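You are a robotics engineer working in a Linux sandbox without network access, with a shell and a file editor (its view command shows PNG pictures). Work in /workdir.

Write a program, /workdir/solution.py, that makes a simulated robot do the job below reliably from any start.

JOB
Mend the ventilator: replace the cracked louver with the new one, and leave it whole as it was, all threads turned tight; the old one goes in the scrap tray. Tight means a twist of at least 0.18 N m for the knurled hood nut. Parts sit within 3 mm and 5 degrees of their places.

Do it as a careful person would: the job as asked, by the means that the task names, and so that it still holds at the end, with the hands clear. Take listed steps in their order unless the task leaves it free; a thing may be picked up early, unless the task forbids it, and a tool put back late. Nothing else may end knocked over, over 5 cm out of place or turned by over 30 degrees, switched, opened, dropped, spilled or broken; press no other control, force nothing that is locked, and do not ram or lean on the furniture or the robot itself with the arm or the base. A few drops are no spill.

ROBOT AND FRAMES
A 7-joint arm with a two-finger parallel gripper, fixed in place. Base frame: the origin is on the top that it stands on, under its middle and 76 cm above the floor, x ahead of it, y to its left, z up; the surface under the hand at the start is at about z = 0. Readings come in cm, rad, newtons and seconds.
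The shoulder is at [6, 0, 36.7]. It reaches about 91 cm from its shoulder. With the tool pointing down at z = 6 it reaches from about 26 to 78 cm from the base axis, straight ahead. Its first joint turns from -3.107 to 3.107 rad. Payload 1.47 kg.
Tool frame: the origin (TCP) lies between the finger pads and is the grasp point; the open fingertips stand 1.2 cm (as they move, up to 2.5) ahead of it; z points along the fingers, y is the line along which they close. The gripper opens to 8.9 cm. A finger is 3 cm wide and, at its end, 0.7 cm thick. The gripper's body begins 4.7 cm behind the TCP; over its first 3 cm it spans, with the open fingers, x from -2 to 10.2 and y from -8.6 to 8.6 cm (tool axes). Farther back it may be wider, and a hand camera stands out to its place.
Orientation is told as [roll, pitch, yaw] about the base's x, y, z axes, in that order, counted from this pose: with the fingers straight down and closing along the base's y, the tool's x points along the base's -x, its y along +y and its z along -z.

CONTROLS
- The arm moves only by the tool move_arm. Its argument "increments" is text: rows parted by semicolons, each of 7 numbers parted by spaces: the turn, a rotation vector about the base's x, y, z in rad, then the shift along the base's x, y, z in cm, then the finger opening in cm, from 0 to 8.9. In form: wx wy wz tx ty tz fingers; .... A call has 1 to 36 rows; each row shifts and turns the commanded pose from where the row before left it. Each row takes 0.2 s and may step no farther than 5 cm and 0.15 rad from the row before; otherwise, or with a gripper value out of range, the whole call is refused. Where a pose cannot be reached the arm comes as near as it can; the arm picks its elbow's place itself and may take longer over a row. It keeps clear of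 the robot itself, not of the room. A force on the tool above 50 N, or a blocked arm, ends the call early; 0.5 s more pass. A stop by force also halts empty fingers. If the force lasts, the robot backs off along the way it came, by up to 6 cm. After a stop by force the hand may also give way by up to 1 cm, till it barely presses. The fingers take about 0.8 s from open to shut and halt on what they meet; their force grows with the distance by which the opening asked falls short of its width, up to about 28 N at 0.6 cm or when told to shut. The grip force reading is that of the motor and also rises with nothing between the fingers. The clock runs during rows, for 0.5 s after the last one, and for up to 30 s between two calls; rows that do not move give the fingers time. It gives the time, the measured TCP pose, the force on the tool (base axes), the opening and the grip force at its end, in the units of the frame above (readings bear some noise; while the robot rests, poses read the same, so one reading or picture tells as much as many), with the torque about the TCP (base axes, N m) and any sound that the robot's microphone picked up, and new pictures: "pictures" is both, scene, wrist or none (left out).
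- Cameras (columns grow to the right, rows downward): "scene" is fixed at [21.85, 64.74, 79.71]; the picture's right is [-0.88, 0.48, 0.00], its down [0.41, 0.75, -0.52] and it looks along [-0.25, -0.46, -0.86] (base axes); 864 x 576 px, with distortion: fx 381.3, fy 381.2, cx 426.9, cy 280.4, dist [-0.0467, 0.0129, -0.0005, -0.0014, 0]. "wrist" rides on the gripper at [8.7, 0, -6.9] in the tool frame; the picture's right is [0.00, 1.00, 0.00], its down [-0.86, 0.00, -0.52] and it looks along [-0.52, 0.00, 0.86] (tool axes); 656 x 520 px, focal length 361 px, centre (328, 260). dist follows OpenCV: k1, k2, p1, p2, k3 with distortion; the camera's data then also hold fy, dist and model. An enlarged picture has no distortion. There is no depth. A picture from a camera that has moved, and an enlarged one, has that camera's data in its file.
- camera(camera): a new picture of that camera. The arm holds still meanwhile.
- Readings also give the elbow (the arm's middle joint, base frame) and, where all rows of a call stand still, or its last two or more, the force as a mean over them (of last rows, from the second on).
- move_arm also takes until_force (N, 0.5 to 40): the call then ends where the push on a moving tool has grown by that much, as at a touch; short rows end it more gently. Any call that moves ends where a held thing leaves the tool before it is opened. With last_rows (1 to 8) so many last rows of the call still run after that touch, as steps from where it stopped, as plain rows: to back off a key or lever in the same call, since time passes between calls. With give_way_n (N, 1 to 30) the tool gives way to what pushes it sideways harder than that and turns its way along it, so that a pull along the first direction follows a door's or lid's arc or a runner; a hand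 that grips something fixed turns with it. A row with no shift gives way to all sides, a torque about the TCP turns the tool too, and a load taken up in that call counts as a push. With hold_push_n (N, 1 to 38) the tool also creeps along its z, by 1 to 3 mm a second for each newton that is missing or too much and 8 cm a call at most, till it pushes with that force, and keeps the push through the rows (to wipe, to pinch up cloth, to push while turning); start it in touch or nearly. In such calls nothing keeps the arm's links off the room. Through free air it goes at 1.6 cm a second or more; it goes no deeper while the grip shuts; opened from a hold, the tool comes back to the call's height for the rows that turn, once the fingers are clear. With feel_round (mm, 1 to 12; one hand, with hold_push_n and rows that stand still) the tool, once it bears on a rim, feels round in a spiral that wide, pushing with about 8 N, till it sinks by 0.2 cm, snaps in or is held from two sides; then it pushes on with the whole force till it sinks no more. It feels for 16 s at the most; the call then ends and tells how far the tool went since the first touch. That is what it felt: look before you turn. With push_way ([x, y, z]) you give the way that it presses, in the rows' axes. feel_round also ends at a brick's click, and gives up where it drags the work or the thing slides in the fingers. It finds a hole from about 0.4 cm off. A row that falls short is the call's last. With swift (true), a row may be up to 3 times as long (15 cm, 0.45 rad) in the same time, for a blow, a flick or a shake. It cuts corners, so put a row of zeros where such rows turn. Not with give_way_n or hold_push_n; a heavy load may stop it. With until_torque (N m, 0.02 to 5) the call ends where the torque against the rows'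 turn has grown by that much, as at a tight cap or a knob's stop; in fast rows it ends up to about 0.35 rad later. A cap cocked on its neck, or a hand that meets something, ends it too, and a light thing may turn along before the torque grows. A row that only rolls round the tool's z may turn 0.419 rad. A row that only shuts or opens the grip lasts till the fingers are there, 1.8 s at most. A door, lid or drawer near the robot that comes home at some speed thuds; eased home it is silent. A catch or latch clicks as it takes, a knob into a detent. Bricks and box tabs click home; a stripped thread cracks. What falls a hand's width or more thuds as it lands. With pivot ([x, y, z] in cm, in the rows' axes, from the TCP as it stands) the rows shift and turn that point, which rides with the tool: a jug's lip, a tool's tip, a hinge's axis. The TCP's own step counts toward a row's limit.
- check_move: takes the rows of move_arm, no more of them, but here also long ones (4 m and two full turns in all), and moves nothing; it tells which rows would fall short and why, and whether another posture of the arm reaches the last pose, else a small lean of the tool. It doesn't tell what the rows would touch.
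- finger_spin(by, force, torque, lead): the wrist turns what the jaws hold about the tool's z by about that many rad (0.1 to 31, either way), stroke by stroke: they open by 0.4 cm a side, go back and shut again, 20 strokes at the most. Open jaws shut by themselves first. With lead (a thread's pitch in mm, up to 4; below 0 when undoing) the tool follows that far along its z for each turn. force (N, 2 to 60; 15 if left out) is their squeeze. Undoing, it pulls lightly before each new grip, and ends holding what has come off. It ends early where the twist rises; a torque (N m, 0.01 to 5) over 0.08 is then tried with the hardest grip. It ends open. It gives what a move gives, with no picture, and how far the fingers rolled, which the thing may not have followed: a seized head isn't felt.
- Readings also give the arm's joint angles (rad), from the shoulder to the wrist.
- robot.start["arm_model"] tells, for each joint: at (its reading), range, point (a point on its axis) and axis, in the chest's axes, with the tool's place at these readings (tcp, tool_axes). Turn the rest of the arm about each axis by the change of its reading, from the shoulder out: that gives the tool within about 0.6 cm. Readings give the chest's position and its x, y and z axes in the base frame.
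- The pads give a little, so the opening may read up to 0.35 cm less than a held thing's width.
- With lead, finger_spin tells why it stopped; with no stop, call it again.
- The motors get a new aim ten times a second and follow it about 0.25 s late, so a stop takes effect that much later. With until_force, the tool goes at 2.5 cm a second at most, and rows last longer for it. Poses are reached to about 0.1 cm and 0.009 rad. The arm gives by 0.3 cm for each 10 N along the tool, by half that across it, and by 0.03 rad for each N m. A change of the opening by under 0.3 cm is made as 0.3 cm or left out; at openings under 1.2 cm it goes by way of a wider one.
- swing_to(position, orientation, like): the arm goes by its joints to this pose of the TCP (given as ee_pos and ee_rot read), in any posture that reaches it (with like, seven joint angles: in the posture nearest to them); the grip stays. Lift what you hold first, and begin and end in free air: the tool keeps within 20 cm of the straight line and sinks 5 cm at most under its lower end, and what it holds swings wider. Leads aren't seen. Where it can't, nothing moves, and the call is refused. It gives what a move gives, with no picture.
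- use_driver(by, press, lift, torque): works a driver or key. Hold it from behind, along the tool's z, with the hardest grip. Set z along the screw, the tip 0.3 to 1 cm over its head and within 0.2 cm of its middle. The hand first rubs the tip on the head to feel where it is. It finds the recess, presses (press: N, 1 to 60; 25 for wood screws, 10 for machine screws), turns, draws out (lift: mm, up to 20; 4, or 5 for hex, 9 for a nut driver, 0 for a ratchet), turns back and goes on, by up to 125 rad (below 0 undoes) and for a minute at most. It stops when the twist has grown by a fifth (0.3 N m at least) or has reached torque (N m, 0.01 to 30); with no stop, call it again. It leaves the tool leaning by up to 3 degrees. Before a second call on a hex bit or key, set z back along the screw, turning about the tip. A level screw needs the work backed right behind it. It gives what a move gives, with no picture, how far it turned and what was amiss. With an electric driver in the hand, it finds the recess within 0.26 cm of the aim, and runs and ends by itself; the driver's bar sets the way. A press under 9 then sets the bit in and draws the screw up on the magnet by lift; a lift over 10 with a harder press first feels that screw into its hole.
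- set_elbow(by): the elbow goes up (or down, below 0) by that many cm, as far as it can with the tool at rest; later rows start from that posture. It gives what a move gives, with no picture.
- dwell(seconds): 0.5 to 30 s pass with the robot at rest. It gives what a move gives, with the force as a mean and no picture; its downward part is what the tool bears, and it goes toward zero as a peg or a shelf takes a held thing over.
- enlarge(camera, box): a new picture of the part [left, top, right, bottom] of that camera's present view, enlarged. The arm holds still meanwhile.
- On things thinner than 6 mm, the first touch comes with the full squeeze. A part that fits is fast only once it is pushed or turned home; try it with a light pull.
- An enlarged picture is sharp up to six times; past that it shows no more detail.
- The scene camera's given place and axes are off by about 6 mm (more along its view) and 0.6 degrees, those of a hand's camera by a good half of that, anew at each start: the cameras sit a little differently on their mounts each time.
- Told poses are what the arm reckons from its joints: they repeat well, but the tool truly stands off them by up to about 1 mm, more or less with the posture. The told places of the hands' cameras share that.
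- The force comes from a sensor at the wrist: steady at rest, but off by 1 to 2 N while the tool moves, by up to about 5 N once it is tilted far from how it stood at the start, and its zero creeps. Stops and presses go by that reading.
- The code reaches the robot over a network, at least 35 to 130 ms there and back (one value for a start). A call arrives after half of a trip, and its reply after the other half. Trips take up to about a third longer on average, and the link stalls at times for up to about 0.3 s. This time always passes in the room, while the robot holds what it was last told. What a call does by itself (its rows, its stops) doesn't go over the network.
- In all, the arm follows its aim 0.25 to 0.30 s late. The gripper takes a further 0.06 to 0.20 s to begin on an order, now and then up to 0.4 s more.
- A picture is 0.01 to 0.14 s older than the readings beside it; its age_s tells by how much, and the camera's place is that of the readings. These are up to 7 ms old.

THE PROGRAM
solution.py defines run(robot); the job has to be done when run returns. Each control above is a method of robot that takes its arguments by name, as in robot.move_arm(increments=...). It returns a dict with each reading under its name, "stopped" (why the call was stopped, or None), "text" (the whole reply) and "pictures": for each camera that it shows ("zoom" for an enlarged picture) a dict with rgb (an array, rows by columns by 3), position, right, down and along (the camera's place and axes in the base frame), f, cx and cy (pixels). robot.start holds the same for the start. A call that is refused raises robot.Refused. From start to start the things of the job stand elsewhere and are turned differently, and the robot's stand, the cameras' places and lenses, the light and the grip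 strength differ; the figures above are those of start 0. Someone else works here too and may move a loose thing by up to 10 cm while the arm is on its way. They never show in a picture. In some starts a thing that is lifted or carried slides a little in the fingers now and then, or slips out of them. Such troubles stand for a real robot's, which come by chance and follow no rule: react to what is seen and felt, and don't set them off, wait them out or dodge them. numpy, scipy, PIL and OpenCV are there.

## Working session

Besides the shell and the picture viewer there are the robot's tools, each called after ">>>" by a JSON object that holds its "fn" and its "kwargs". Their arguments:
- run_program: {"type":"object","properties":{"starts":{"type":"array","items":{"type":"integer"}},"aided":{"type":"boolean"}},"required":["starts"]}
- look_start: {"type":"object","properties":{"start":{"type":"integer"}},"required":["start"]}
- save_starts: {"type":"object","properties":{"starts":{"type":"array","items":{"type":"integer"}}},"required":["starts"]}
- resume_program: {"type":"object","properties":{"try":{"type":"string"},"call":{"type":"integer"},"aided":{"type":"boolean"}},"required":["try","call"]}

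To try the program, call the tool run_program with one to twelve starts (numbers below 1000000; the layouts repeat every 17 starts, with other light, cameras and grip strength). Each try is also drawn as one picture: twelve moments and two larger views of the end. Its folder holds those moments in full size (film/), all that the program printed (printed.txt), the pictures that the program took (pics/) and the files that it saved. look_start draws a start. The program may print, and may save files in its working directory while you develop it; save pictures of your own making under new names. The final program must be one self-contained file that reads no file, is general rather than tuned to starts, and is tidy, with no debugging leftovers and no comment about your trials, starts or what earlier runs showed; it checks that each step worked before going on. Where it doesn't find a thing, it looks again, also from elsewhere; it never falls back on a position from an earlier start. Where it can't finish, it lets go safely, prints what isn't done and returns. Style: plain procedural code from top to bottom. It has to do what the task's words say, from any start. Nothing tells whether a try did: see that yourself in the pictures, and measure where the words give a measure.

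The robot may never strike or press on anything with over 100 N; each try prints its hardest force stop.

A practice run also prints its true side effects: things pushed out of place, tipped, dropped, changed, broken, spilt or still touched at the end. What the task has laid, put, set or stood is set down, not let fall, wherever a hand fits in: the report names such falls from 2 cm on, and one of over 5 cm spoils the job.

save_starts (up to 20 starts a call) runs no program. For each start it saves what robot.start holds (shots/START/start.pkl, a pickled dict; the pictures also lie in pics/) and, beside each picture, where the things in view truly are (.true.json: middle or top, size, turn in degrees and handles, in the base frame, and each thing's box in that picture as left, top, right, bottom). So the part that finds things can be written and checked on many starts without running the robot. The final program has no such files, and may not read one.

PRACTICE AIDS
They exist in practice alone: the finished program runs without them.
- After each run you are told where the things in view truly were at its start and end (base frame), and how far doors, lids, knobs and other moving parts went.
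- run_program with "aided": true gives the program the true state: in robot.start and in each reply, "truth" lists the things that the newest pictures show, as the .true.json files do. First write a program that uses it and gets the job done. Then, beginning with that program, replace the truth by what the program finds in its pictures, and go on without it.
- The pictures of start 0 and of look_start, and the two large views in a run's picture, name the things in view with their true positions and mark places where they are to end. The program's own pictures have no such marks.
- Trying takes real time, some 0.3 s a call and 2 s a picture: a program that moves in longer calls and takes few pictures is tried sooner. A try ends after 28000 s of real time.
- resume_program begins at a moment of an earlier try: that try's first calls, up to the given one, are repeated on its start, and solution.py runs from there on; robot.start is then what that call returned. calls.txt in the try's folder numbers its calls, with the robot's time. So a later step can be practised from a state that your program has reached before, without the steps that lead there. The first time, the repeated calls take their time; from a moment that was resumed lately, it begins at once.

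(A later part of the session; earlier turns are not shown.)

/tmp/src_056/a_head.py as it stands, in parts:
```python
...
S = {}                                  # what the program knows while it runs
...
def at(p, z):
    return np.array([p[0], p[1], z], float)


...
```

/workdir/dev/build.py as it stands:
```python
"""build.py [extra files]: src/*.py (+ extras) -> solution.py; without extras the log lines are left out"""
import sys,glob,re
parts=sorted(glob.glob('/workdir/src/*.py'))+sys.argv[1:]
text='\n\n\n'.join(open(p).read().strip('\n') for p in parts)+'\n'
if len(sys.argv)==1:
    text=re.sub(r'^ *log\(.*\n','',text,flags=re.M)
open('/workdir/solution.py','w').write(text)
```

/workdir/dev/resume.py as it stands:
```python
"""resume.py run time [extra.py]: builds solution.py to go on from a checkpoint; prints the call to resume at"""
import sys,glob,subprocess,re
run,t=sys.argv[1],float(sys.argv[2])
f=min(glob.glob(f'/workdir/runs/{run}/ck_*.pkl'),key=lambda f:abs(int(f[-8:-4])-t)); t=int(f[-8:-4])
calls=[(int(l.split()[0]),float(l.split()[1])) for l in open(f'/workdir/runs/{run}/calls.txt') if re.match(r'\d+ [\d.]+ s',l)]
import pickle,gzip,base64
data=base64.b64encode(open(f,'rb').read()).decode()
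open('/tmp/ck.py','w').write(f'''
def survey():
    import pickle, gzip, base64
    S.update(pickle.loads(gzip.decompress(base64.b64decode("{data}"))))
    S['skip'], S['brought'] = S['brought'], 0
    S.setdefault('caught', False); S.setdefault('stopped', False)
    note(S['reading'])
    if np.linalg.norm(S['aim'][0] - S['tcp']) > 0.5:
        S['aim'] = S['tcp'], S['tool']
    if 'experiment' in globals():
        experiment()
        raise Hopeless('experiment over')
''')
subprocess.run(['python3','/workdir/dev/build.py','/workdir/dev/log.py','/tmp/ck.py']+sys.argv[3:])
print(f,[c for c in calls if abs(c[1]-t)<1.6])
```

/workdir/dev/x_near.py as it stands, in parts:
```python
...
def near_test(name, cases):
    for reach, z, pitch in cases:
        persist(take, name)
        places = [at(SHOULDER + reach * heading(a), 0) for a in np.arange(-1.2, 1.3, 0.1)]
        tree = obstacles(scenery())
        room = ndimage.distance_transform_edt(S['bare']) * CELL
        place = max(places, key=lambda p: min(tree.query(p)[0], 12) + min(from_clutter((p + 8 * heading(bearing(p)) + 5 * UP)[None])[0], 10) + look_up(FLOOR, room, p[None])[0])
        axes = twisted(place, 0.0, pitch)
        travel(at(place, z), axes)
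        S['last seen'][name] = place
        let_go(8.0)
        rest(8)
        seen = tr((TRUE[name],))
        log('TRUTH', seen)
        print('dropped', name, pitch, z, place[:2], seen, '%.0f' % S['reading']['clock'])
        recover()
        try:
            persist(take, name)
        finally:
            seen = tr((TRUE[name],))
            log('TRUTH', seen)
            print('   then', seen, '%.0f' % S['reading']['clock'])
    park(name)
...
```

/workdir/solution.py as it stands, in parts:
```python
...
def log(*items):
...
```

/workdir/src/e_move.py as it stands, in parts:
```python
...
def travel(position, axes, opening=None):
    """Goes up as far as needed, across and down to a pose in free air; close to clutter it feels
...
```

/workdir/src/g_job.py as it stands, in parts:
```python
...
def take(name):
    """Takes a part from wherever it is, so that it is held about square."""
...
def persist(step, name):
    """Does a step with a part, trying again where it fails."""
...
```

>>> {"fn": "resume_program", "kwargs": {"try": "057_start165", "call": 164, "aided": true}}

```text
start 165: the program ran to its end; ended at 393 s after 38 calls; force stops 0; side effects: none; picture: runs/058_start165/film.png
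truly, at the start (base frame, cm): cover pole middle [49.3, 21.9, 9.9], turned -120.0 degrees; louver middle [28.1, 21.6, 1.7], turned -66.0 degrees; rain hood middle [49.3, 21.9, 16.9], turned -120.0 degrees; knurled hood nut middle [49.3, 21.9, 19.7], turned -120.0 degrees; scrap tray top [54.8, 42.1, 0.4], turned -135.0 degrees; cover pole leaflet middle [27.1, -13.5, 13.3], turned -146.0 degrees
truly, at the end (base frame, cm): cover pole middle [49.3, 21.9, 9.9], turned -120.0 degrees; louver middle [49.3, 21.9, 14.2], turned -83.0 degrees; rain hood middle [49.3, 22.0, 16.9], turned -133.0 degrees; knurled hood nut middle [25.5, 43.0, 1.2], turned -9.0 degrees; cracked louver middle [54.9, 42.2, 2.1], turned -158.0 degrees; scrap tray top [54.8, 42.1, 0.4], turned -135.0 degrees; scrap tray middle [54.8, 42.1, 1.4], turned -135.0 degrees
dropped nut -0.3 5 [26.18439892 11.02678739] [([36.0, 36.1, 1.2], 0)] 341
   then [([36.0, 36.1, 1.2], 0)] 343
dropped nut -0.45 9 [23.55165124  9.58851077] [([36.0, 36.1, 1.2], 0)] 348
   then [([36.0, 36.1, 1.2], 0)] 350
dropped nut -0.45 5 [20.91890355  8.15023416] [([36.0, 36.1, 1.2], 0)] 366
   then [([36.0, 36.1, 6.2], 0)] 382
Stopped: the nut left the fingers. Not done: take the nut off; take the hood off; put the cracked louver in the scrap tray; put the new louver on; put the hood on; screw the nut on tight.
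```

```bash
cd /workdir && sed -n 55,80p runs/057_start165/log.txt | cut -c1-200; echo; cut -c1-220 runs/058_start165/log.txt; cat runs/058_start165/printed.txt
```

```text
287 pole [49.28 21.94 0.00 0.00] 0.84
295 find rod new louver [0.00 0.00] 0.07
300 pole [49.33 21.96 0.03 -0.00] 0.85
300 on rod new louver 0.91 1.00 12.47
300 STEP hood install
307 part hood 0.95 0.99 [24.05 44.01 0.00] [0.00 0.00 1.00]
314   held? 0.76 0.74 [0.03 -0.00 4.32] [0.00 0.00 -1.00]
314   held? 0.76 0.76 [0.03 -0.00 4.32] [0.00 0.00 -1.00]
314 held hood 0.76 [-0.00 -0.00 4.35] [0.00 0.00 -1.00]
320   held? 0.79 0.79 [0.02 -0.00 4.33] [0.00 0.00 -1.00]
320   held? 0.79 0.81 [0.02 -0.00 4.33] [-0.00 0.00 -1.00]
320 held hood 0.79 [-0.00 -0.00 4.35] [0.00 0.00 -1.00]
320 pole [49.33 21.93 0.02 -0.00] 0.89
329 find rod hood [0.00 0.00] 0.03
333 pole [49.29 21.93 0.06 0.03] 0.92
333 on rod hood 0.91 1.00 15.21
333 STEP nut fasten
341   bore 0.86 1.05
341 part nut 0.84 0.96 [36.00 36.07 0.00] [0.00 0.00 1.00]
348   held? 0.66 0.76 [-0.09 -0.00 2.78] [0.00 -0.00 -1.00]
348   held? 0.76 0.77 [-0.07 -0.00 2.77] [-0.00 -0.00 -1.00]
348 held nut 0.76 [-0.09 -0.00 2.78] [0.00 -0.00 -1.00]
351 SOUND heard: thud
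351 TROUBLE the nut left the fingers [45.80 26.82 25.98] 0.00 stopped in row 12: the held thing left the tool; the commanded pose is now the measured one
368 pole [49.35 21.89 0.07 0.03] 0.86
368 on rod nut 0.40 -0.94 18.07

341 TRUTH [[[36.00 36.10 1.20] 0]]
343 TRUTH [[[36.00 36.10 1.20] 0]]
348 TRUTH [[[36.00 36.10 1.20] 0]]
350 TRUTH [[[36.00 36.10 1.20] 0]]
366 TRUTH [[[36.00 36.10 1.20] 0]]
368 STEP nut take
374   bore 0.86 1.05
374 part nut 0.82 0.94 [36.02 36.08 0.00] [0.00 0.00 1.00]
382   held? 0.78 0.78 [-0.04 0.00 2.84] [-0.00 0.00 -1.00]
382   held? 0.78 0.73 [-0.01 0.00 2.83] [-0.01 0.00 -1.00]
382 held nut 0.78 [-0.05 0.00 2.86] [-0.00 0.00 -1.00]
382 TRUTH [[[36.00 36.10 6.20] 0]]
382 STEP nut take
383   held? 0.75 0.75 [-0.04 0.00 2.85] [-0.00 0.00 -1.00]
383   held? 0.75 0.75 [-0.00 -0.00 2.83] [-0.01 0.00 -1.00]
383 held nut 0.75 [-0.05 0.00 2.86] [-0.00 0.00 -1.00]
387 SOUND heard: thud
dropped nut -0.3 5 [26.18439892 11.02678739] [([36.0, 36.1, 1.2], 0)] 341
   then [([36.0, 36.1, 1.2], 0)] 343
dropped nut -0.45 9 [23.55165124  9.58851077] [([36.0, 36.1, 1.2], 0)] 348
   then [([36.0, 36.1, 1.2], 0)] 350
dropped nut -0.45 5 [20.91890355  8.15023416] [([36.0, 36.1, 1.2], 0)] 366
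   then [([36.0, 36.1, 6.2], 0)] 382
Stopped: the nut left the fingers. Not done: take the nut off; take the hood off; put the cracked louver in the scrap tray; put the new louver on; put the hood on; screw the nut on tight.
```

```bash
cd /workdir && python3 - <<'E'
s=open('dev/x_near.py').read()
s=s.replace('''        persist(take, name)
        places''','''        S['skip'] = 0
        persist(take, name)
        places''')
s=s.replace('''        travel(at(place, z), axes)
''','''        persist(lambda n: (take(n), travel(at(place, z), axes)), name)
''')
open('dev/x_near.py','w').write(s)
E
python3 dev/resume.py 057_start165 333 dev/x_near.py
```

```text
/workdir/runs/057_start165/ck_0333.pkl [(163, 331.9), (164, 332.7)]
```

>>> {"fn": "resume_program", "kwargs": {"try": "057_start165", "call": 164, "aided": true}}

```text
start 165: the program ran to its end; ended at 1898 s after 622 calls; force stops 0; side effects: none; picture: runs/059_start165/film.png
truly, at the start (base frame, cm): cover pole middle [49.3, 21.9, 9.9], turned -120.0 degrees; louver middle [28.1, 21.6, 1.7], turned -66.0 degrees; rain hood middle [49.3, 21.9, 16.9], turned -120.0 degrees; knurled hood nut middle [49.3, 21.9, 19.7], turned -120.0 degrees; scrap tray top [54.8, 42.1, 0.4], turned -135.0 degrees; cover pole leaflet middle [27.1, -13.5, 13.3], turned -146.0 degrees
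truly, at the end (base frame, cm): cover pole middle [49.3, 21.9, 9.9], turned -120.0 degrees; rain hood middle [49.3, 22.0, 16.9], turned -133.0 degrees; knurled hood nut middle [13.9, 5.4, 1.2], turned -71.0 degrees; cracked louver middle [54.9, 42.2, 2.1], turned -158.0 degrees; scrap tray top [54.8, 42.1, 0.4], turned -135.0 degrees; grey canvas swatch middle [64.5, -4.1, 1.5], turned 135.0 degrees; blue canvas swatch middle [70.5, 1.9, 1.5], turned 135.0 degrees; scrap tray middle [54.8, 42.1, 1.4], turned -135.0 degrees
dropped nut -0.3 5 [26.18439892 11.02678739] [([27.4, 11.3, 1.7], 90)] 358
Trying again: the nut left the fingers
Trying again: the nut left the fingers
   then [([32.1, 30.6, 6.2], 0)] 551
dropped nut -0.45 9 [23.55165124  9.58851077] [([22.3, 8.9, 1.2], 0)] 570
Trying again: the nut left the fingers
Trying again: the nut had to be drawn into the open
   then [([36.0, 36.1, 6.2], 0)] 807
dropped nut -0.45 5 [20.91890355  8.15023416] [([13.9, 5.4, 1.2], 180)] 818
Trying again: the arm was stopped on its way: out of reach
   then [([13.9, 5.4, 1.2], 180)] 1894
Stopped: the nut is not to be seen. Not done: take the nut off; take the hood off; put the cracked louver in the scrap tray; put the new louver on; put the hood on; screw the nut on tight.
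```

```bash
cd /workdir && grep -v "bore\|  free\|held?" runs/059_start165/log.txt | cut -c1-230 | head -110
```

```text
333 STEP nut take
341 part nut 0.80 0.95 [36.01 36.08 0.00] [0.00 0.00 1.00]
348 held nut 0.74 [-0.01 0.00 2.80] [0.00 -0.00 -1.00]
348 STEP nut <lambda>
349 held nut 0.76 [-0.01 0.00 2.80] [0.00 -0.00 -1.00]
358 TRUTH [[[27.40 11.30 1.70] 90]]
360 STEP nut take
379 spots [[1.09 27.50 11.00 0.00] [0.68 23.50 -6.50 0.00] [0.62 61.00 -10.50 0.00] [0.57 5.50 47.00 0.00] [0.33 45.50 17.50 12.50] [0.18 45.50 17.00 0.00] [0.21 50.00 16.50 0.00] [0.17 43.00 21.50 0.00] [0.21 45.50 26.00 0.00]]
395 tumbled nut [[0.67 27.50 11.30 1.70 0.96 0.29 0.00] [0.42 27.40 11.30 1.70 -0.85 -0.53 0.00] [0.40 27.50 11.30 1.70 0.44 0.56 0.71] [0.38 27.60 11.30 1.70 0.62 -0.33 0.71] [0.37 27.40 11.20 1.70 -1.00 -0.03 0.00]]
395   singly 0.80
404 part nut 0.85 0.90 [26.01 10.99 1.66] [0.96 0.27 0.00]
411 held nut 0.70 [-0.87 -0.00 1.94] [0.90 -0.00 -0.44]
418 park [32.00 30.00 0.00] True
419 TROUBLE the nut left the fingers [31.96 31.32 6.08] 2.84 
438 spots [[1.02 31.00 40.50 0.00] [0.61 -5.50 20.00 0.00] [0.57 59.50 -1.00 0.00] [0.26 44.50 18.50 0.00] [0.23 47.50 27.50 0.00] [0.29 53.50 25.50 0.00] [0.16 43.50 24.00 0.00] [0.17 46.00 23.00 12.50] [0.15 49.00 16.50 0.00]]
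451 tumbled nut [[0.68 31.10 40.90 0.90 0.00 0.00 -1.00] [0.52 31.10 41.30 1.70 0.01 -1.00 0.00] [0.52 31.20 41.10 1.70 -0.04 0.71 0.71] [0.49 31.20 41.10 1.70 0.70 -0.06 0.71] [0.48 31.20 41.10 1.70 -0.55 0.45 0.71]]
451   singly 0.68
458 part nut 0.69 0.92 [31.04 40.89 2.30] [0.00 0.00 -1.00]
465 held nut 0.70 [-0.49 -0.00 1.17] [0.43 0.00 0.90]
471 SOUND heard: thud
471 TROUBLE the nut left the fingers [37.59 36.70 15.17] 0.00 stopped in row 23: the held thing left the tool; the commanded pose is now the measured one
490 spots [[1.07 30.50 38.00 0.00] [0.79 8.50 18.50 0.00] [0.65 77.00 20.00 0.00] [0.28 45.50 26.50 0.00] [0.26 44.00 20.50 0.00] [0.26 54.00 25.00 0.00] [0.12 49.50 28.00 0.00] [0.16 47.00 17.00 0.00]]
503 tumbled nut [[0.73 30.60 38.20 1.70 1.00 0.10 0.00] [0.72 30.60 38.20 1.70 0.99 0.10 0.00] [0.46 30.60 38.20 1.70 -1.00 0.07 0.00] [0.42 30.70 38.20 1.70 0.10 0.70 0.71] [0.41 30.70 38.20 1.70 0.59 -0.38 0.71]]
507 part nut 0.82 0.97 [29.13 38.03 1.66] [0.99 0.11 0.00]
515 held nut 0.67 [-0.86 -0.00 1.84] [0.90 0.00 -0.43]
521 park [32.00 30.00 0.00] True
526 set down nut 0.70
530 part nut 0.78 0.82 [32.12 30.70 0.00] [0.00 0.00 1.00]
544 part nut 0.89 0.90 [32.08 30.62 0.00] [0.00 0.00 1.00]
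551 held nut 0.78 [0.04 0.00 2.77] [0.00 0.00 -1.00]
551 TRUTH [[[32.10 30.60 6.20] 0]]
551 STEP nut take
552 held nut 0.76 [0.04 0.00 2.77] [0.00 0.00 -1.00]
552 STEP nut <lambda>
553 held nut 0.76 [0.04 0.00 2.77] [0.00 0.00 -1.00]
557 SWING [2.10 -0.56 -1.00 2.13 -0.48 1.37 -1.78] nut
570 TRUTH [[[22.30 8.90 1.20] 0]]
572 STEP nut take
590 spots [[1.10 22.50 9.00 0.00] [0.69 23.50 -6.50 0.00] [0.59 61.00 -11.50 0.00] [0.33 43.50 21.00 12.50] [0.21 43.00 21.50 0.00] [0.22 50.00 16.50 0.00] [0.21 45.50 26.00 0.00] [0.14 45.50 17.00 0.00] [0.14 49.50 27.50 0.00]]
607 tumbled nut [[1.03 22.40 8.90 1.40 0.00 0.00 1.00] [0.61 22.40 9.10 1.70 0.71 0.04 0.71] [0.61 22.60 9.00 1.70 0.62 -0.35 0.71] [0.58 22.40 9.20 1.70 0.67 0.23 0.71] [0.57 22.70 9.00 1.70 -0.99 0.13 0.00]]
616 part nut 0.82 0.95 [22.42 8.95 0.00] [0.00 0.00 1.00]
624 held nut 0.58 [0.46 0.00 3.22] [-0.29 0.00 -0.96]
627 SOUND heard: thud
627 TROUBLE the nut left the fingers [31.14 19.30 15.26] 0.00 stopped in row 9: the held thing left the tool; the commanded pose is now the measured one
649 spots [[0.96 26.50 0.00 0.00] [0.83 23.50 -6.50 0.00] [0.64 46.00 -21.50 0.00] [0.55 39.00 -14.50 0.00] [0.24 43.50 20.50 0.00] [0.19 43.50 21.00 12.50] [0.22 46.00 26.50 0.00] [0.25 50.50 16.50 0.00] [0.16 45.50 17.00 0.00]]
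661 tumbled nut [[0.86 26.70 0.10 1.70 0.13 0.70 0.71] [0.86 26.70 0.10 1.70 0.71 0.00 0.71] [0.86 26.70 0.10 1.70 0.62 0.34 0.71] [0.78 26.80 0.20 1.70 -0.37 -0.60 0.71] [0.71 26.90 0.10 1.70 -1.00 0.01 0.00]]
674 part nut 0.64 0.88 [26.46 -0.98 0.71] [0.11 0.70 0.71]
683 part nut 0.44 0.72 [26.50 -0.83 0.71] [0.10 0.70 0.71]
687 draw out nut [0.06 0.82 1.50] [-1.00 0.08 0.00] [-0.04 -0.56 -0.83] [-2.30 5.54 0.00]
719 tumbled nut [[0.66 24.40 5.60 0.90 0.00 0.00 -1.00] [0.61 24.40 5.40 1.70 -0.60 -0.38 0.71] [0.57 24.40 5.40 1.70 -0.28 -0.65 0.71] [0.55 24.30 5.40 1.70 0.70 -0.09 0.71] [0.53 24.40 5.40 1.70 0.68 0.19 0.71]]
719   singly 0.66
719 TROUBLE the nut had to be drawn into the open [28.50 7.09 11.00] 8.88 
732 part nut 0.76 0.91 [24.29 5.52 2.30] [0.00 0.00 -1.00]
740 held nut 0.64 [-0.42 -0.00 1.18] [0.43 -0.00 0.90]
748 park [36.00 36.00 0.00] True
754 set down nut -0.35
768 tumbled nut [[0.85 36.40 36.10 1.70 -0.99 -0.15 0.00] [0.49 36.40 36.20 1.70 -0.87 -0.49 0.00] [0.48 36.50 36.30 1.70 1.00 0.02 0.00] [0.47 36.30 36.10 1.70 -0.69 0.13 0.71] [0.47 36.30 36.10 1.70 -0.43 0.56 0.71]]
774 part nut 0.70 0.92 [38.02 36.32 1.66] [-0.99 -0.11 0.00]
782 held nut 0.68 [-0.94 0.00 2.00] [0.90 -0.00 -0.43]
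787 park [36.00 36.00 0.00] True
792 set down nut 0.51
796 part nut 0.91 0.92 [36.07 36.08 0.00] [0.00 0.00 1.00]
799 part nut 0.81 0.96 [35.98 36.09 0.00] [0.00 0.00 1.00]
807 held nut 0.76 [-0.04 -0.00 2.85] [-0.00 0.00 -1.00]
807 TRUTH [[[36.00 36.10 6.20] 0]]
807 STEP nut take
808 held nut 0.75 [-0.04 0.00 2.84] [-0.00 0.00 -1.00]
808 STEP nut <lambda>
808 held nut 0.75 [-0.04 0.00 2.84] [-0.00 0.00 -1.00]
818 TRUTH [[[13.90 5.40 1.20] 180]]
820 STEP nut take
839 spots [[0.68 23.00 -7.00 0.00] [0.52 39.50 -16.50 0.00] [0.62 61.00 -10.50 0.00] [0.34 43.50 21.00 12.50] [0.20 43.00 21.50 0.00] [0.21 45.50 26.00 0.00] [0.20 50.00 16.50 0.00] [0.14 46.00 17.00 0.00] [0.16 49.50 27.50 0.00]]
850 tumbled nut [[0.05 23.90 -7.30 1.70 -0.59 0.38 0.71] [0.04 22.70 -7.90 1.70 0.10 -1.00 0.00] [0.04 23.00 -7.80 1.70 -0.17 0.69 0.71] [0.02 23.60 -7.70 1.70 -0.41 0.58 0.71] [0.00 23.60 -8.10 1.40 0.00 0.00 1.00]]
850   singly 0.05
859 tumbled nut [[0.01 40.60 -13.00 1.40 0.00 0.00 1.00] [0.01 40.60 -13.10 1.70 -0.71 0.00 0.71] [0.00 40.70 -13.10 1.70 -0.09 1.00 0.00] [0.00 41.00 -14.60 1.70 -0.59 0.39 0.71] [0.00 40.80 -14.80 1.70 -0.28 0.65 0.71]]
859   singly 0.01
877 pole [49.34 21.90 0.05 0.04] 0.85
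877 on rod nut 0.20 -0.99 18.27
877 on rod nut 0.15 -0.96 19.83
877 on rod nut 0.28 -0.97 18.05
877 spots [[0.63 20.50 -9.00 0.00] [0.50 6.00 19.50 0.00] [0.53 12.00 -14.50 0.00] [0.24 43.50 23.00 12.50] [0.14 48.00 16.00 0.00] [0.12 43.50 23.50 0.00] [0.08 46.00 27.00 0.00] [0.11 55.00 23.50 0.00] [0.06 52.50 27.00 0.00]]
890 tumbled nut [[0.07 21.30 -8.30 1.70 -0.85 0.52 0.00] [0.06 21.50 -8.60 1.70 0.80 -0.60 0.00] [0.06 21.50 -8.10 1.70 -0.67 0.21 0.71] [0.05 21.40 -8.40 1.70 -0.52 0.48 0.71] [0.04 21.60 -8.20 1.70 -0.40 0.58 0.71]]
890   singly 0.07
904 tumbled nut [[0.17 3.90 18.30 1.70 0.41 -0.58 0.71] [0.13 4.90 19.20 1.70 0.11 -0.99 0.00] [0.12 5.90 19.60 1.70 0.01 1.00 0.00] [0.11 5.50 19.10 1.70 -0.38 -0.59 0.71] [0.10 5.70 19.00 1.70 -0.65 -0.29 0.71]]
904   singly 0.17
921 spots [[0.68 20.50 -10.00 0.00] [0.60 23.50 -7.00 0.00] [0.52 8.00 17.00 0.00] [0.57 61.00 -12.00 0.00] [0.51 60.00 0.50 0.00] [0.22 44.00 20.00 0.00] [0.21 47.00 24.50 12.50] [0.21 54.50 24.00 0.00] [0.09 47.00 17.00 0.00]]
935 tumbled nut [[0.17 13.90 17.40 1.70 -1.00 0.02 0.00] [0.11 14.00 17.40 1.70 -0.88 0.48 0.00] [0.11 13.80 17.60 1.70 -0.34 0.62 0.71] [0.11 13.70 17.50 1.70 0.55 0.44 0.71] [0.11 13.80 17.30 1.70 -0.34 0.94 0.00]]
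935   singly 0.17
950 tumbled nut [[0.10 62.00 -12.30 1.70 -0.02 -1.00 0.00] [0.10 62.10 -12.50 1.70 -0.38 -0.60 0.71] [0.10 62.20 -12.60 1.40 0.00 0.00 1.00] [0.09 62.00 -12.40 1.70 -0.57 -0.42 0.71] [0.08 62.00 -12.20 1.70 -0.27 -0.96 0.00]]
950   singly 0.10
966 spots [[0.47 9.00 16.00 0.00] [0.43 39.00 3.00 0.00] [0.44 4.50 22.50 0.00] [0.43 10.50 -14.50 0.00] [0.23 44.50 19.50 0.00] [0.17 51.50 19.50 12.50] [0.20 54.00 24.50 0.00] [0.06 48.00 16.00 0.00] [0.05 52.50 16.50 0.00]]
982 tumbled nut [[0.00 33.40 0.30 1.40 0.00 0.00 1.00] [0.00 33.50 0.40 1.70 0.63 -0.32 0.71] [0.00 33.50 0.10 1.70 -0.27 0.65 0.71] [0.00 33.30 -0.00 1.70 0.06 0.70 0.71] [0.00 33.70 0.40 1.70 0.60 0.38 0.71]]
982   singly 0.00
996 tumbled nut [[0.14 2.70 18.50 1.70 0.03 -0.71 0.71] [0.12 0.40 19.10 1.70 -0.33 -0.62 0.71] [0.11 0.30 19.10 1.70 0.38 -0.60 0.71] [0.11 3.40 19.60 1.70 0.01 1.00 0.00] [0.10 0.80 19.00 1.70 0.66 -0.25 0.71]]
996   singly 0.14
1015 spots [[0.69 24.00 -7.00 0.00] [0.60 20.50 -9.50 0.00] [0.54 9.50 19.00 0.00] [0.65 48.50 -23.50 0.00] [0.59 41.00 -25.50 0.00] [0.30 46.00 22.50 12.50] [0.25 45.50 17.50 0.00] [0.23 47.50 27.50 0.00] [0.13 52.50 26.50 0.00]]
1027 tumbled nut [[0.22 11.90 18.50 1.70 -0.70 0.08 0.71] [0.22 11.90 18.50 1.70 0.40 -0.59 0.71] [0.21 12.10 18.50 1.70 -0.44 -0.56 0.71] [0.21 11.80 18.60 1.70 0.51 -0.86 0.00] [0.20 12.00 18.60 1.70 -0.79 -0.61 0.00]]
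1027   singly 0.22
1056 spots [[0.64 21.50 -8.50 0.00] [0.59 41.00 -15.50 0.00] [0.50 8.00 26.50 0.00] [0.54 51.00 29.00 0.00] [0.55 64.00 3.50 0.00] [0.25 47.00 19.00 12.50] [0.13 43.00 22.50 0.00] [0.14 52.50 17.00 0.00] [0.11 46.00 26.50 0.00]]
1087 tumbled nut [[0.22 53.00 26.80 2.90 -0.61 -0.79 0.00] [0.21 53.70 26.00 2.90 -0.71 0.01 0.71] [0.19 53.70 26.10 2.90 -0.75 -0.66 0.00] [0.18 53.60 26.10 2.90 -0.69 -0.16 0.71] [0.14 52.80 27.00 2.90 -0.07 -1.00 0.00]]
1087   singly 0.22
1103 spots [[0.70 20.50 -9.50 0.00] [0.46 23.50 -6.50 0.00] [0.47 8.50 17.00 0.00] [0.26 44.50 24.00 0.00] [0.29 55.00 23.00 0.00] [0.26 53.00 26.50 0.00] [0.26 52.50 27.00 12.50] [0.22 49.00 28.00 0.00] [0.16 53.50 18.50 0.00]]
1118 tumbled nut [[0.24 43.30 22.60 2.90 1.00 0.00 0.00] [0.22 43.50 21.00 2.90 0.98 0.20 0.00] [0.19 43.50 21.40 2.90 0.88 -0.47 0.00] [0.19 44.00 22.90 2.60 0.00 0.00 1.00] [0.15 43.70 23.60 2.90 0.41 -0.58 0.71]]
1118   singly 0.24
1129 tumbled nut [[0.21 54.70 24.70 2.90 -0.82 -0.58 0.00] [0.19 53.60 26.00 2.90 -0.70 -0.72 0.00] [0.18 54.90 24.30 2.90 -0.91 -0.41 0.00] [0.15 55.10 23.90 2.90 0.83 0.56 0.00] [0.15 54.90 24.30 2.90 -0.70 -0.05 0.71]]
1129   singly 0.21
1146 spots [[0.66 10.50 -15.00 0.00] [0.53 3.50 20.50 0.00] [0.50 39.50 2.50 0.00] [0.29 48.00 16.50 0.00] [0.28 54.50 19.00 0.00] [0.24 55.00 20.00 12.50] [0.23 55.00 23.00 0.00] [0.17 49.00 27.50 0.00] [0.06 53.00 26.50 0.00]]
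1162 tumbled nut [[0.10 9.40 -15.90 1.70 0.02 0.71 0.71] [0.09 9.60 -15.80 1.70 -0.60 0.38 0.71] [0.06 9.60 -16.10 1.70 -0.37 0.60 0.71] [0.01 9.00 -17.20 1.70 0.87 -0.48 0.00] [0.00 10.20 -16.40 1.40 0.00 0.00 1.00]]
1162   singly 0.10
1168 TROUBLE the arm was stopped on its way: out of reach [21.01 18.27 32.03] 8.83 out of reach
```

View /workdir/runs/059_start165/film.png

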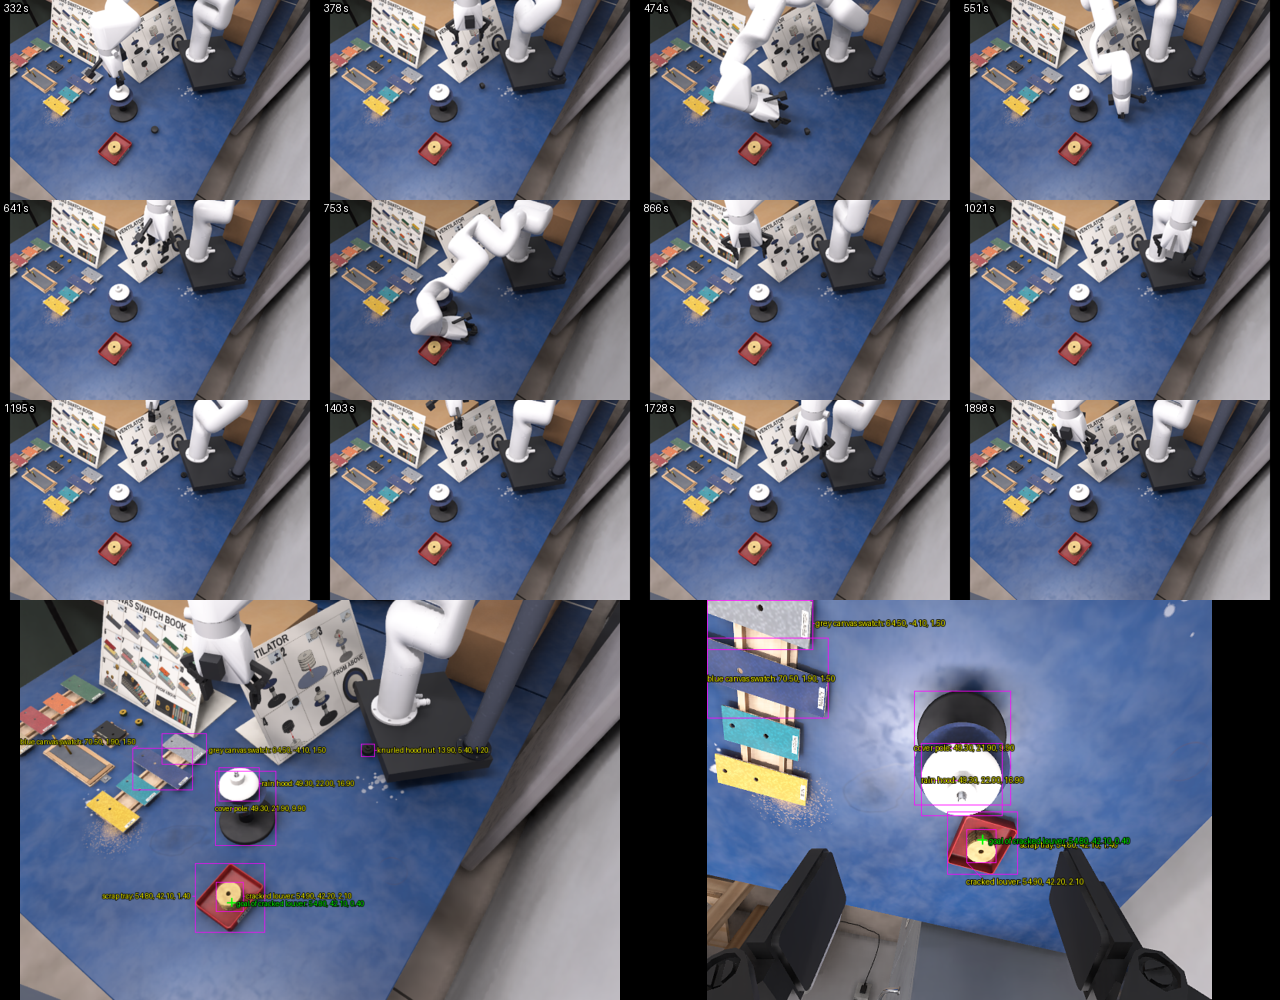

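```bash
cd /workdir && cp -r src /tmp/src_059 && python3 dev/build.py && cat src/b_vision.py src/c_find.py
```

```text
def in_tray(points, margin=0.0):
    """Which points lie over the tray's floor, by the margin inside its walls."""
    if not S['tray']:
        return np.zeros(points.shape[:-1], bool)
    centre, yaw = S['tray']
    return np.all(np.abs((points - centre) @ turn_by(UP * yaw))[..., :2] < TRAY[:2] / 2 - margin, -1)


# ---------------------------------------------------------------- pictures

def camera_of(picture):
    axes = np.column_stack([picture[k] for k in ('right', 'down', 'along')])
    return np.array(picture['position'], float), Rotation.from_matrix(axes).as_matrix()


def make_view(camera):
    """The newest picture of a camera, with its colour maps and the hand as it stood."""
    picture, wrist = S['reading']['pictures'][camera], camera == 'wrist'
    rgb = cv2.GaussianBlur(np.asarray(picture['rgb'], np.float32), (0, 0), 0.8)
    red, green, blue = cv2.split(cv2.GaussianBlur(rgb, (0, 0), 0.8))
    blueness = (blue - red) / (blue + red + 20)
    warmth = (red - green) / (red + green + 20)
    value = np.maximum(np.maximum(red, green), blue)

    def ramp(x, low, high):
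        return np.clip((x - low) / (high - low), 0, 1)

    grey = ramp(np.abs(blueness), 0.2, 0.1)
    colours = {
        'table': ramp(blueness, 0.12, 0.22) * ramp(warmth, 0.0, -0.02) * ramp(blue - red, 14, 26),
        'white': ramp(np.abs(blueness), 0.14, 0.05) * ramp(value, 90, 190),
        'pale': ramp(np.abs(blueness), 0.16, 0.08) * ramp(value, 55, 105),
        'black': np.maximum(grey, ramp(value, 50, 30)) * ramp(value, 150, 100),
        'red': ramp(warmth, 0.1, 0.2) * ramp(green - blue, 30, 15),
        'ochre': ramp((green - blue) / (green + blue + 20), 0.04, 0.12) * ramp(warmth, 0.22, 0.16),
    }
    return dict(rgb=rgb, colours=colours, wrist=wrist, camera=camera_of(picture),
                f=np.array([picture['f'], picture.get('fy', picture['f'])], float),
                centre=np.array([picture['cx'], picture['cy']], float), dist=picture.get('dist'),
                tcp=S['tcp'], tool=S['tool'], opening=S['reading']['opening'],
                held=held_solid() if wrist and S['held'] else None)


def eye(view, mount=None):
    """Place and axes of the camera.  The mount holds the hand camera's errors: a shift and a turn
    on the gripper, and a tilt of the whole hand against its told pose."""
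    if not view['wrist']:
        return view['camera']
    mount = S['mount'] if mount is None else mount
    position, axes = S['hand camera']
    tool = turn_by(at(mount[6:], 0)) @ view['tool']
    return view['tcp'] + tool @ (position + mount[:3]), tool @ axes @ turn_by(mount[3:6])


def project(view, points, mount=None):
    position, axes = eye(view, mount)
    d = (points - position) @ axes
    xy = d[..., :2] / np.maximum(d[..., 2:], 1e-3)
    xy = np.clip(xy, -3, 3)
    if view['dist'] is not None:
        k1, k2, p1, p2, k3 = view['dist']
        x, y = xy[..., 0], xy[..., 1]
        q = np.minimum(x * x + y * y, 2.5)
        s = 1 + q * (k1 + q * (k2 + q * k3))
        xy = np.stack([x * s + 2 * p1 * x * y + p2 * (q + 2 * x * x),
                       y * s + 2 * p2 * x * y + p1 * (q + 2 * y * y)], -1)
    return xy * view['f'] + view['centre'] - 0.5


def sample(image, pixels):
    shape = pixels.shape[:-1]
    flat = pixels.reshape(-1, 2).astype(np.float32)
    flat = np.concatenate([flat, np.zeros((-len(flat) % 1024, 2), np.float32)]).reshape(-1, 1024, 2)
    values = cv2.remap(image, flat[..., 0], flat[..., 1], cv2.INTER_LINEAR)
    return values.reshape(-1, *image.shape[2:])[:int(np.prod(shape))].reshape(shape + image.shape[2:])


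def in_picture(view, pixels, border=2):
    size = np.array(view['rgb'].shape[1::-1])
    return np.all((pixels > border) & (pixels < size - 1 - border), -1)


def in_fingers(view, points):
    x, y, z = np.moveaxis((points - view['tcp']) @ view['tool'], -1, 0)
    back = tip_reach(view['opening']) + 0.15 - z
    out = np.abs(y) - view['opening'] / 2
    return (back > 0) & (back < 8) & (np.abs(x) < 1.7) & (out > -0.08) \
        & (out < 0.95 + np.clip(back - 0.8, 0, 3.5))


def past_tray(view, points):
    """Which points the camera sees over the tray's walls."""
    way = eye(view)[0] - points
    at_rim = points + way * np.maximum(TRAY[2] - points[:, 2:], 0) / np.maximum(way[:, 2:], 1)
    return in_tray(points, 0.2) == in_tray(at_rim, 0.2)


def visible(view, points, solids):
    """Which points the camera sees past the solids, the tray's walls and the fingers."""
    position = eye(view)[0]
    way = unit(position - points)[:, None]
    seen = in_picture(view, project(view, points), 4) & past_tray(view, points)
    for solid in solids:
        middle = solid[1] + solid[2] * height(solid[0]) / 2
        size = np.hypot(radius(solid[0]), height(solid[0]) / 2)
        steps = ((middle - points) * way[:, 0]).sum(-1)[:, None] + np.arange(-size, size, 0.2)
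        hits = inside(points[:, None] + way * steps[..., None], solid, -0.04)
        seen &= ~(hits & (steps > 0.15)).any(1)
    if view['wrist']:
        steps = np.arange(4, 16, 0.2)[:, None]
        near = np.linalg.norm(position - points, axis=1)[:, None] > steps.T
        seen &= ~(in_fingers(view, position - way * steps) & near).any(1)
    return seen


def edges_of(view, solid, others):
    """Visible edge points of a solid in its own axes, with their normals in the picture
    and a flag for those on the outline."""
    name, foot, axis = solid
    axes = frame(axis)
    camera = (eye(view)[0] - foot) @ axes
    shape = np.array(PARTS[name]['shape'], float)
    slopes = np.diff(shape, axis=0)
    normals = unit(np.column_stack([slopes[:, 1], -slopes[:, 0]]))
    points, tangents, outline = [], [], []

    def circle(r, z):
        a = np.linspace(0, 2 * np.pi, int(24 + 12 * r), endpoint=False)
        out = np.column_stack([np.cos(a), np.sin(a), 0 * a])
        return out, out * r + UP * z

    def facing(normal, out, p):
        return ((out * normal[0] + UP * normal[1]) * (camera - p)).sum(1) > 0

    def add(p, tangent, flag):
        points.append(p)
        tangents.append(tangent)
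        outline.append(np.full(len(p), flag))

    for i in range(1, len(shape) - 1):
        if slopes[i - 1, 0] * slopes[i, 1] > slopes[i - 1, 1] * slopes[i, 0]:
            out, p = circle(*shape[i])
            before, after = facing(normals[i - 1], out, p), facing(normals[i], out, p)
            add(p[before != after], np.cross(UP, out[before != after]), True)
            if tuple(shape[i]) in PARTS[name]['creases']:
                add(p[before & after], np.cross(UP, out[before & after]), False)
    for r, z in PARTS[name]['creases']:
        if r < 1 and (camera[2] - z) * (z - height(name) / 2) > 0:
            out, p = circle(r, z)
            add(p, np.cross(UP, out), False)
    for (r, z), slope, normal in zip(shape, slopes, normals):
        cosine = (r - (camera[2] - z) * normal[1] / max(normal[0], 1e-6)) / np.hypot(*camera[:2])
        if abs(cosine) < 1 and slope[1] > 0.5:
            for side in (-1, 1):
                out = heading(np.arctan2(camera[1], camera[0]) + side * np.arccos(cosine))
                along = out * slope[0] + UP * slope[1]
                t = np.linspace(0.1, 0.9, int(2 + 2.5 * slope[1]))[:, None]
                add(out * r + UP * z + t * along, unit(along) + 0 * t, True)
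    points, tangents, outline = map(np.concatenate, (points, tangents, outline))
    world = foot + points @ axes.T
    keep = visible(view, world, [solid] + others)
    world = world[keep]
    step = unit(project(view, world + 0.01 * tangents[keep] @ axes.T) - project(view, world))
    return points[keep], step[:, ::-1] * [1, -1], outline[keep]


def contrast(view, pixels, normals, offsets):
    """Strength of the colour step across each edge point, at offsets along its normal."""
    line = pixels[:, None] + normals[:, None] * offsets[:, None]
    step = sample(view['rgb'], line + normals[:, None]) - sample(view['rgb'], line - normals[:, None])
    return np.linalg.norm(step, axis=-1) * in_picture(view, line)


def nearest_edges(view, pixels, normals, reach):
    """Offset of the picture's edge from each point, and how far it can be trusted."""
    offsets = np.linspace(-reach - 1, reach + 1, 41)
    strength = contrast(view, pixels, normals, offsets)
    peaks = (strength[:, 1:-1] >= strength[:, :-2]) & (strength[:, 1:-1] > strength[:, 2:])
    merit = peaks * np.sqrt(strength[:, 1:-1]) * np.exp(-(offsets[1:-1] / (reach + 1)) ** 2)
    best = merit.argmax(1) + 1
    rows = np.arange(len(best))
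    left, peak, right = (strength[rows, best + k] for k in (-1, 0, 1))
    shift = np.clip(0.5 * (left - right) / np.minimum(left + right - 2 * peak, -1e-6), -1, 1)
    trust = peaks[rows, best - 1] * np.clip((peak - 4) / 16, 0, 1)
    return offsets[best] + shift * (offsets[1] - offsets[0]), trust


def model_edges(view, solids, others, gap):
    """Edge points of each solid; creases within gap pixels of an outline are left out."""
    edges = [edges_of(view, s, solids[:k] + solids[k + 1:] + list(others)) for k, s in enumerate(solids)]
    pixels = [project(view, s[1] + e[0] @ frame(s[2]).T) for s, e in zip(solids, edges)]
    outline = np.concatenate([p[e[2]] for p, e in zip(pixels, edges)] + [np.full((1, 2), -1e3)])
    tree = cKDTree(outline)
    keep = [e[2] | (tree.query(p)[0] > gap) for p, e in zip(pixels, edges)]
    return [(k, e[0][m], e[1][m], p[m]) for k, (e, p, m) in enumerate(zip(edges, pixels, keep)) if m.any()]


def fit(views, model, start, spread, reaches, others=(), calibrate=False):
    """Fits model(numbers), a list of solids, to the edges in the views.  With calibrate the
    last eight numbers are the camera's mount.  Gives the numbers and the share of the edges
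    that were found in place."""
    start, spread = np.array(start, float), np.array(spread, float)
    numbers = start.copy()

    def errors(x):
        rows, solids = [], model(x)
        for view, k, points, normals, target in matches:
            _, foot, axis = solids[k]
            pixels = project(view, foot + points @ frame(axis).T, x[-8:] if calibrate else None)
            rows.append(((pixels - target) * normals).sum(1))
        return np.concatenate(rows)

    for reach in reaches:
        matches, trust = [], []
        for view in views:
            for k, points, normals, pixels in model_edges(view, model(numbers), others, reach + 4):
                offset, weight = nearest_edges(view, pixels, normals, reach)
                matches.append((view, k, points, normals, pixels + normals * offset[:, None]))
                trust.append(weight)
        if sum(map(len, trust)) < 15:
            return numbers, 0.0
        trust = np.concatenate(trust)
        error = errors(numbers)
        slope = np.column_stack([(errors(numbers + d) - error) / 0.01 for d in np.diag(0.01 * spread)])
        step = np.zeros(len(numbers))
        for scale in np.array([2, 1, 0.5, 0.25, 0.25, 0.25]) * reach:
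            weight = trust / (1 + ((error + slope @ step) / scale) ** 2) ** 2
            step = -np.linalg.solve((slope.T * weight) @ slope + np.eye(len(step)),
                                    (slope.T * weight) @ error + (numbers - start) / spread)
        numbers = numbers + step * spread
        if calibrate:
            S['mount'] = numbers[-8:]
    return numbers, float(np.mean(trust * (np.abs(errors(numbers)) < 0.4 * reaches[-1] + 0.3)))


def best_shift(views, solids, span, others=()):
    """The level shift of the solids, up to span, that lays their edges best on the pictures',
    and how well it does."""
    line = np.linspace(-span, span, 2 * int(span / 0.15) + 1)
    shifts = np.stack(np.meshgrid(line, line, [0.0]), -1).reshape(-1, 3)
    score, count = np.zeros(len(shifts)), 10
    for view in views:
        for k, points, normals, _ in model_edges(view, solids, others, 5):
            pixels = project(view, solids[k][1] + points[::2] @ frame(solids[k][2]).T + shifts[:, None])
            across = 1.5 * normals[::2]
            step = sample(view['rgb'], pixels + across) - sample(view['rgb'], pixels - across)
            step = np.linalg.norm(step, axis=-1) * in_picture(view, pixels)
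            score += (step / (step + 30)).sum(1)
            count += step.shape[1]
    return shifts[score.argmax()], score.max() / count


def stack(centre, names, play=(0, 0)):
    """The pole at centre with the named parts on it; all but the nut have play on the rod."""
    return [('pole', at(centre, 0), UP)] + \
        [(n, at(centre, S['nut foot']) if n == 'nut' else at(centre, 0) + at(play, PARTS[n]['seat']), UP)
         for n in names]


# ---------------------------------------------------------------- finding things

CELL = 0.5
FLOOR = np.stack(np.meshgrid(np.arange(-70, 88, CELL), np.arange(-82, 82, CELL), [0.0],
                             indexing='ij'), -1)[:, :, 0]
VOXEL = 1.5
ROOM = np.stack(np.meshgrid(np.arange(-75, 96, VOXEL), np.arange(-90, 90, VOXEL),
                            np.arange(2.5, 28, VOXEL), indexing='ij'), -1)


def fill_hull(mask, pixels, value=1):
    hull = cv2.convexHull(np.round(np.clip(pixels, -3000, 3000) * 8).astype(np.int32))
    return cv2.fillConvexPoly(mask, hull, value, shift=3)


def past_fingers(view):
    """The part of the picture that the hand leaves open."""
    if 'open' not in view:
        view['open'] = np.ones(view['rgb'].shape[:2], np.float32)
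        tip, half = tip_reach(view['opening']), view['opening'] / 2
        for side in (-1, 1) if view['wrist'] else ():
            corners = [(x, side * (half + y), z) for x in (-1.8, 1.8) for y, z in
                       ((-0.2, tip + 0.2), (1, tip + 0.2), (-0.2, tip - 3.5), (-2, -5), (4.5, -3))]
            fill_hull(view['open'], project(view, view['tcp'] + np.array(corners) @ view['tool'].T), 0)
        if view['held']:
            fill_hull(view['open'], project(view, surface(view['held'])), 0)
            view['open'] = cv2.erode(view['open'], np.ones((9, 9), np.uint8))
    return view['open']


def ring_mean(view, colour, z, inner, outer):
    """For each cell of the table, the share of a colour in a ring round it at height z."""
    pixels = project(view, FLOOR + UP * z)
    shown = sample(past_fingers(view), pixels) * ((FLOOR - eye(view)[0]) @ eye(view)[1][:, 2] > 5)
    line = np.arange(-int(outer / CELL), int(outer / CELL) + 1) * CELL
    distance = np.hypot(line[:, None], line)
    ring = ((distance >= inner) & (distance <= outer)).astype(np.float32)
    cover = cv2.filter2D(shown.astype(np.float32), -1, ring / ring.sum())
    share = cv2.filter2D((sample(view['colours'][colour], pixels) * shown).astype(np.float32),
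                         -1, ring / ring.sum())
    return np.where(cover > 0.45, share / np.maximum(cover, 0.45), np.nan)


def rings_for(name, level):
    """Weighted rings (weight, colour, height, inner and outer radius) that mark a thing."""
    if name == 'ventilator':
        return [(0.5, 'black', 1, 0, 6.5), (-0.5, 'black', 0.5, 8, 9.5), (0.9, 'white', 15.8, 0, 4.2),
                (-0.9, 'white', 15.3, 5, 6.5), (0.3, 'black', 20.3, 0, 1.4)]
    if name == 'pole':
        return [(1.2, 'black', 1, 0, 6.5), (-1, 'black', 0.5, 8, 9.5), (-0.6, 'black', 12.4, 2, 5.5)]
    if name == 'tray':
        return [(1, 'red', 1.4, 0, 5), (-1, 'red', 1.4, 9, 11)]
    colour, r = PARTS[name]['colour'], radius(name)
    z = level + (0.8 if name == 'hood' else 0.7 * height(name))
    return [(1, colour, z, 0, 0.85 * r), (-1, colour, z, 1.3 * r, 1.3 * r + 1.5),
            (0.15, 'table', z, 1.3 * r, 1.3 * r + 1.5)]


def candidates(views, name, near=None, within=0.0, level=0.0, count=4):
    """The likeliest places of a thing, best first, as (score, place).  A loose part can only be on
    the open table, in the tray or on the pole, which rules out pictures of it on a leaflet."""
    scores = np.array([sum(w * ring_mean(v, *ring) for w, *ring in rings_for(name, level)) for v in views])
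    shown = ~np.isnan(scores)
    scores = np.where(shown, np.maximum(scores, 0), 0)
    score = 0.5 * scores.max(0) + 0.5 * scores.sum(0) / (shown.sum(0) + 0.3)
    reach = np.linalg.norm((FLOOR - SHOULDER)[..., :2], axis=-1)
    score[(reach < 15) | (reach > 80)] = 0
    if name in PARTS and name != 'pole':
        by_bare = ndimage.distance_transform_edt(~S['bare']) * CELL < radius(name) + 1.5
        score[~(by_bare | in_tray(FLOOR) | (np.linalg.norm(FLOOR - S['pole'], axis=-1) < 8))] = 0
    if near is not None:
        score[np.linalg.norm((FLOOR - near)[..., :2], axis=-1) > within] = 0
    found = []
    while len(found) < count and score.max() > 0.25:
        place = FLOOR.reshape(-1, 3)[score.argmax()]
        found.append((float(score.max()), place))
        score[np.linalg.norm(FLOOR - place, axis=-1) < 4] = 0
    return found


def tray_corners(centre, yaw):
    corners = np.array([(x, y, z) for x in (-0.5, 0.5) for y in (-0.5, 0.5) for z in (0, 1)]) * TRAY
    return centre + corners @ turn_by(UP * yaw).T


def fit_tray(view, guess):
    """Centre and yaw of the tray near the guess, and how well its box covers the red."""
    line = np.arange(-13, 13, 0.2)
    patch = at(guess, 1.4) + np.stack(np.meshgrid(line, line, [0.0]), -1)[:, :, 0]
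    pixels = project(view, patch)
    shown = sample(past_fingers(view), pixels) > 0.5
    labels, count = ndimage.label((sample(view['colours']['red'], pixels) > 0.5) & shown)
    if not count:
        return guess, 0.0, 0.0
    red = labels == np.bincount(labels[labels > 0]).argmax()
    red = fill_hull(np.zeros(red.shape, np.uint8), np.argwhere(red)[:, ::-1]) > 0
    position = eye(view)[0]

    def overlap(x):
        ray = tray_corners(at(x, 0), x[2] / 7) - position
        spots = position + ray * (1.4 - position[2]) / ray[:, 2:]
        box = fill_hull(np.zeros(red.shape, np.uint8), (spots - patch[0, 0])[:, :2] / 0.2) > 0
        return (box & red & shown).sum() / ((box | red) & shown).sum()

    best = max((np.array([*patch[red].mean(0)[:2], 7 * a]) for a in np.arange(0, np.pi, 0.08)), key=overlap)
    for size in (1, 1, 0.5, 0.5, 0.25, 0.25, 0.1, 0.1):
        best = max([best] + [best + size * d for d in np.vstack([np.eye(3), -np.eye(3)])], key=overlap)
    return at(best, 0), best[2] / 7, overlap(best) * min(1, red.sum() * 0.04 / (0.7 * TRAY[0] * TRAY[1]))
```

```bash
cd /workdir && python3 dev/build.py && grep -c "log(" solution.py; grep -n "open(\|pickle\|truth" solution.py; wc -l solution.py; python3 -m py_compile solution.py && md5sum solution.py && cp solution.py /tmp/final_060.py
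```

```text
1
1792 solution.py
4a737ef3da4f227d19d0fec2399b7ef1  solution.py
```

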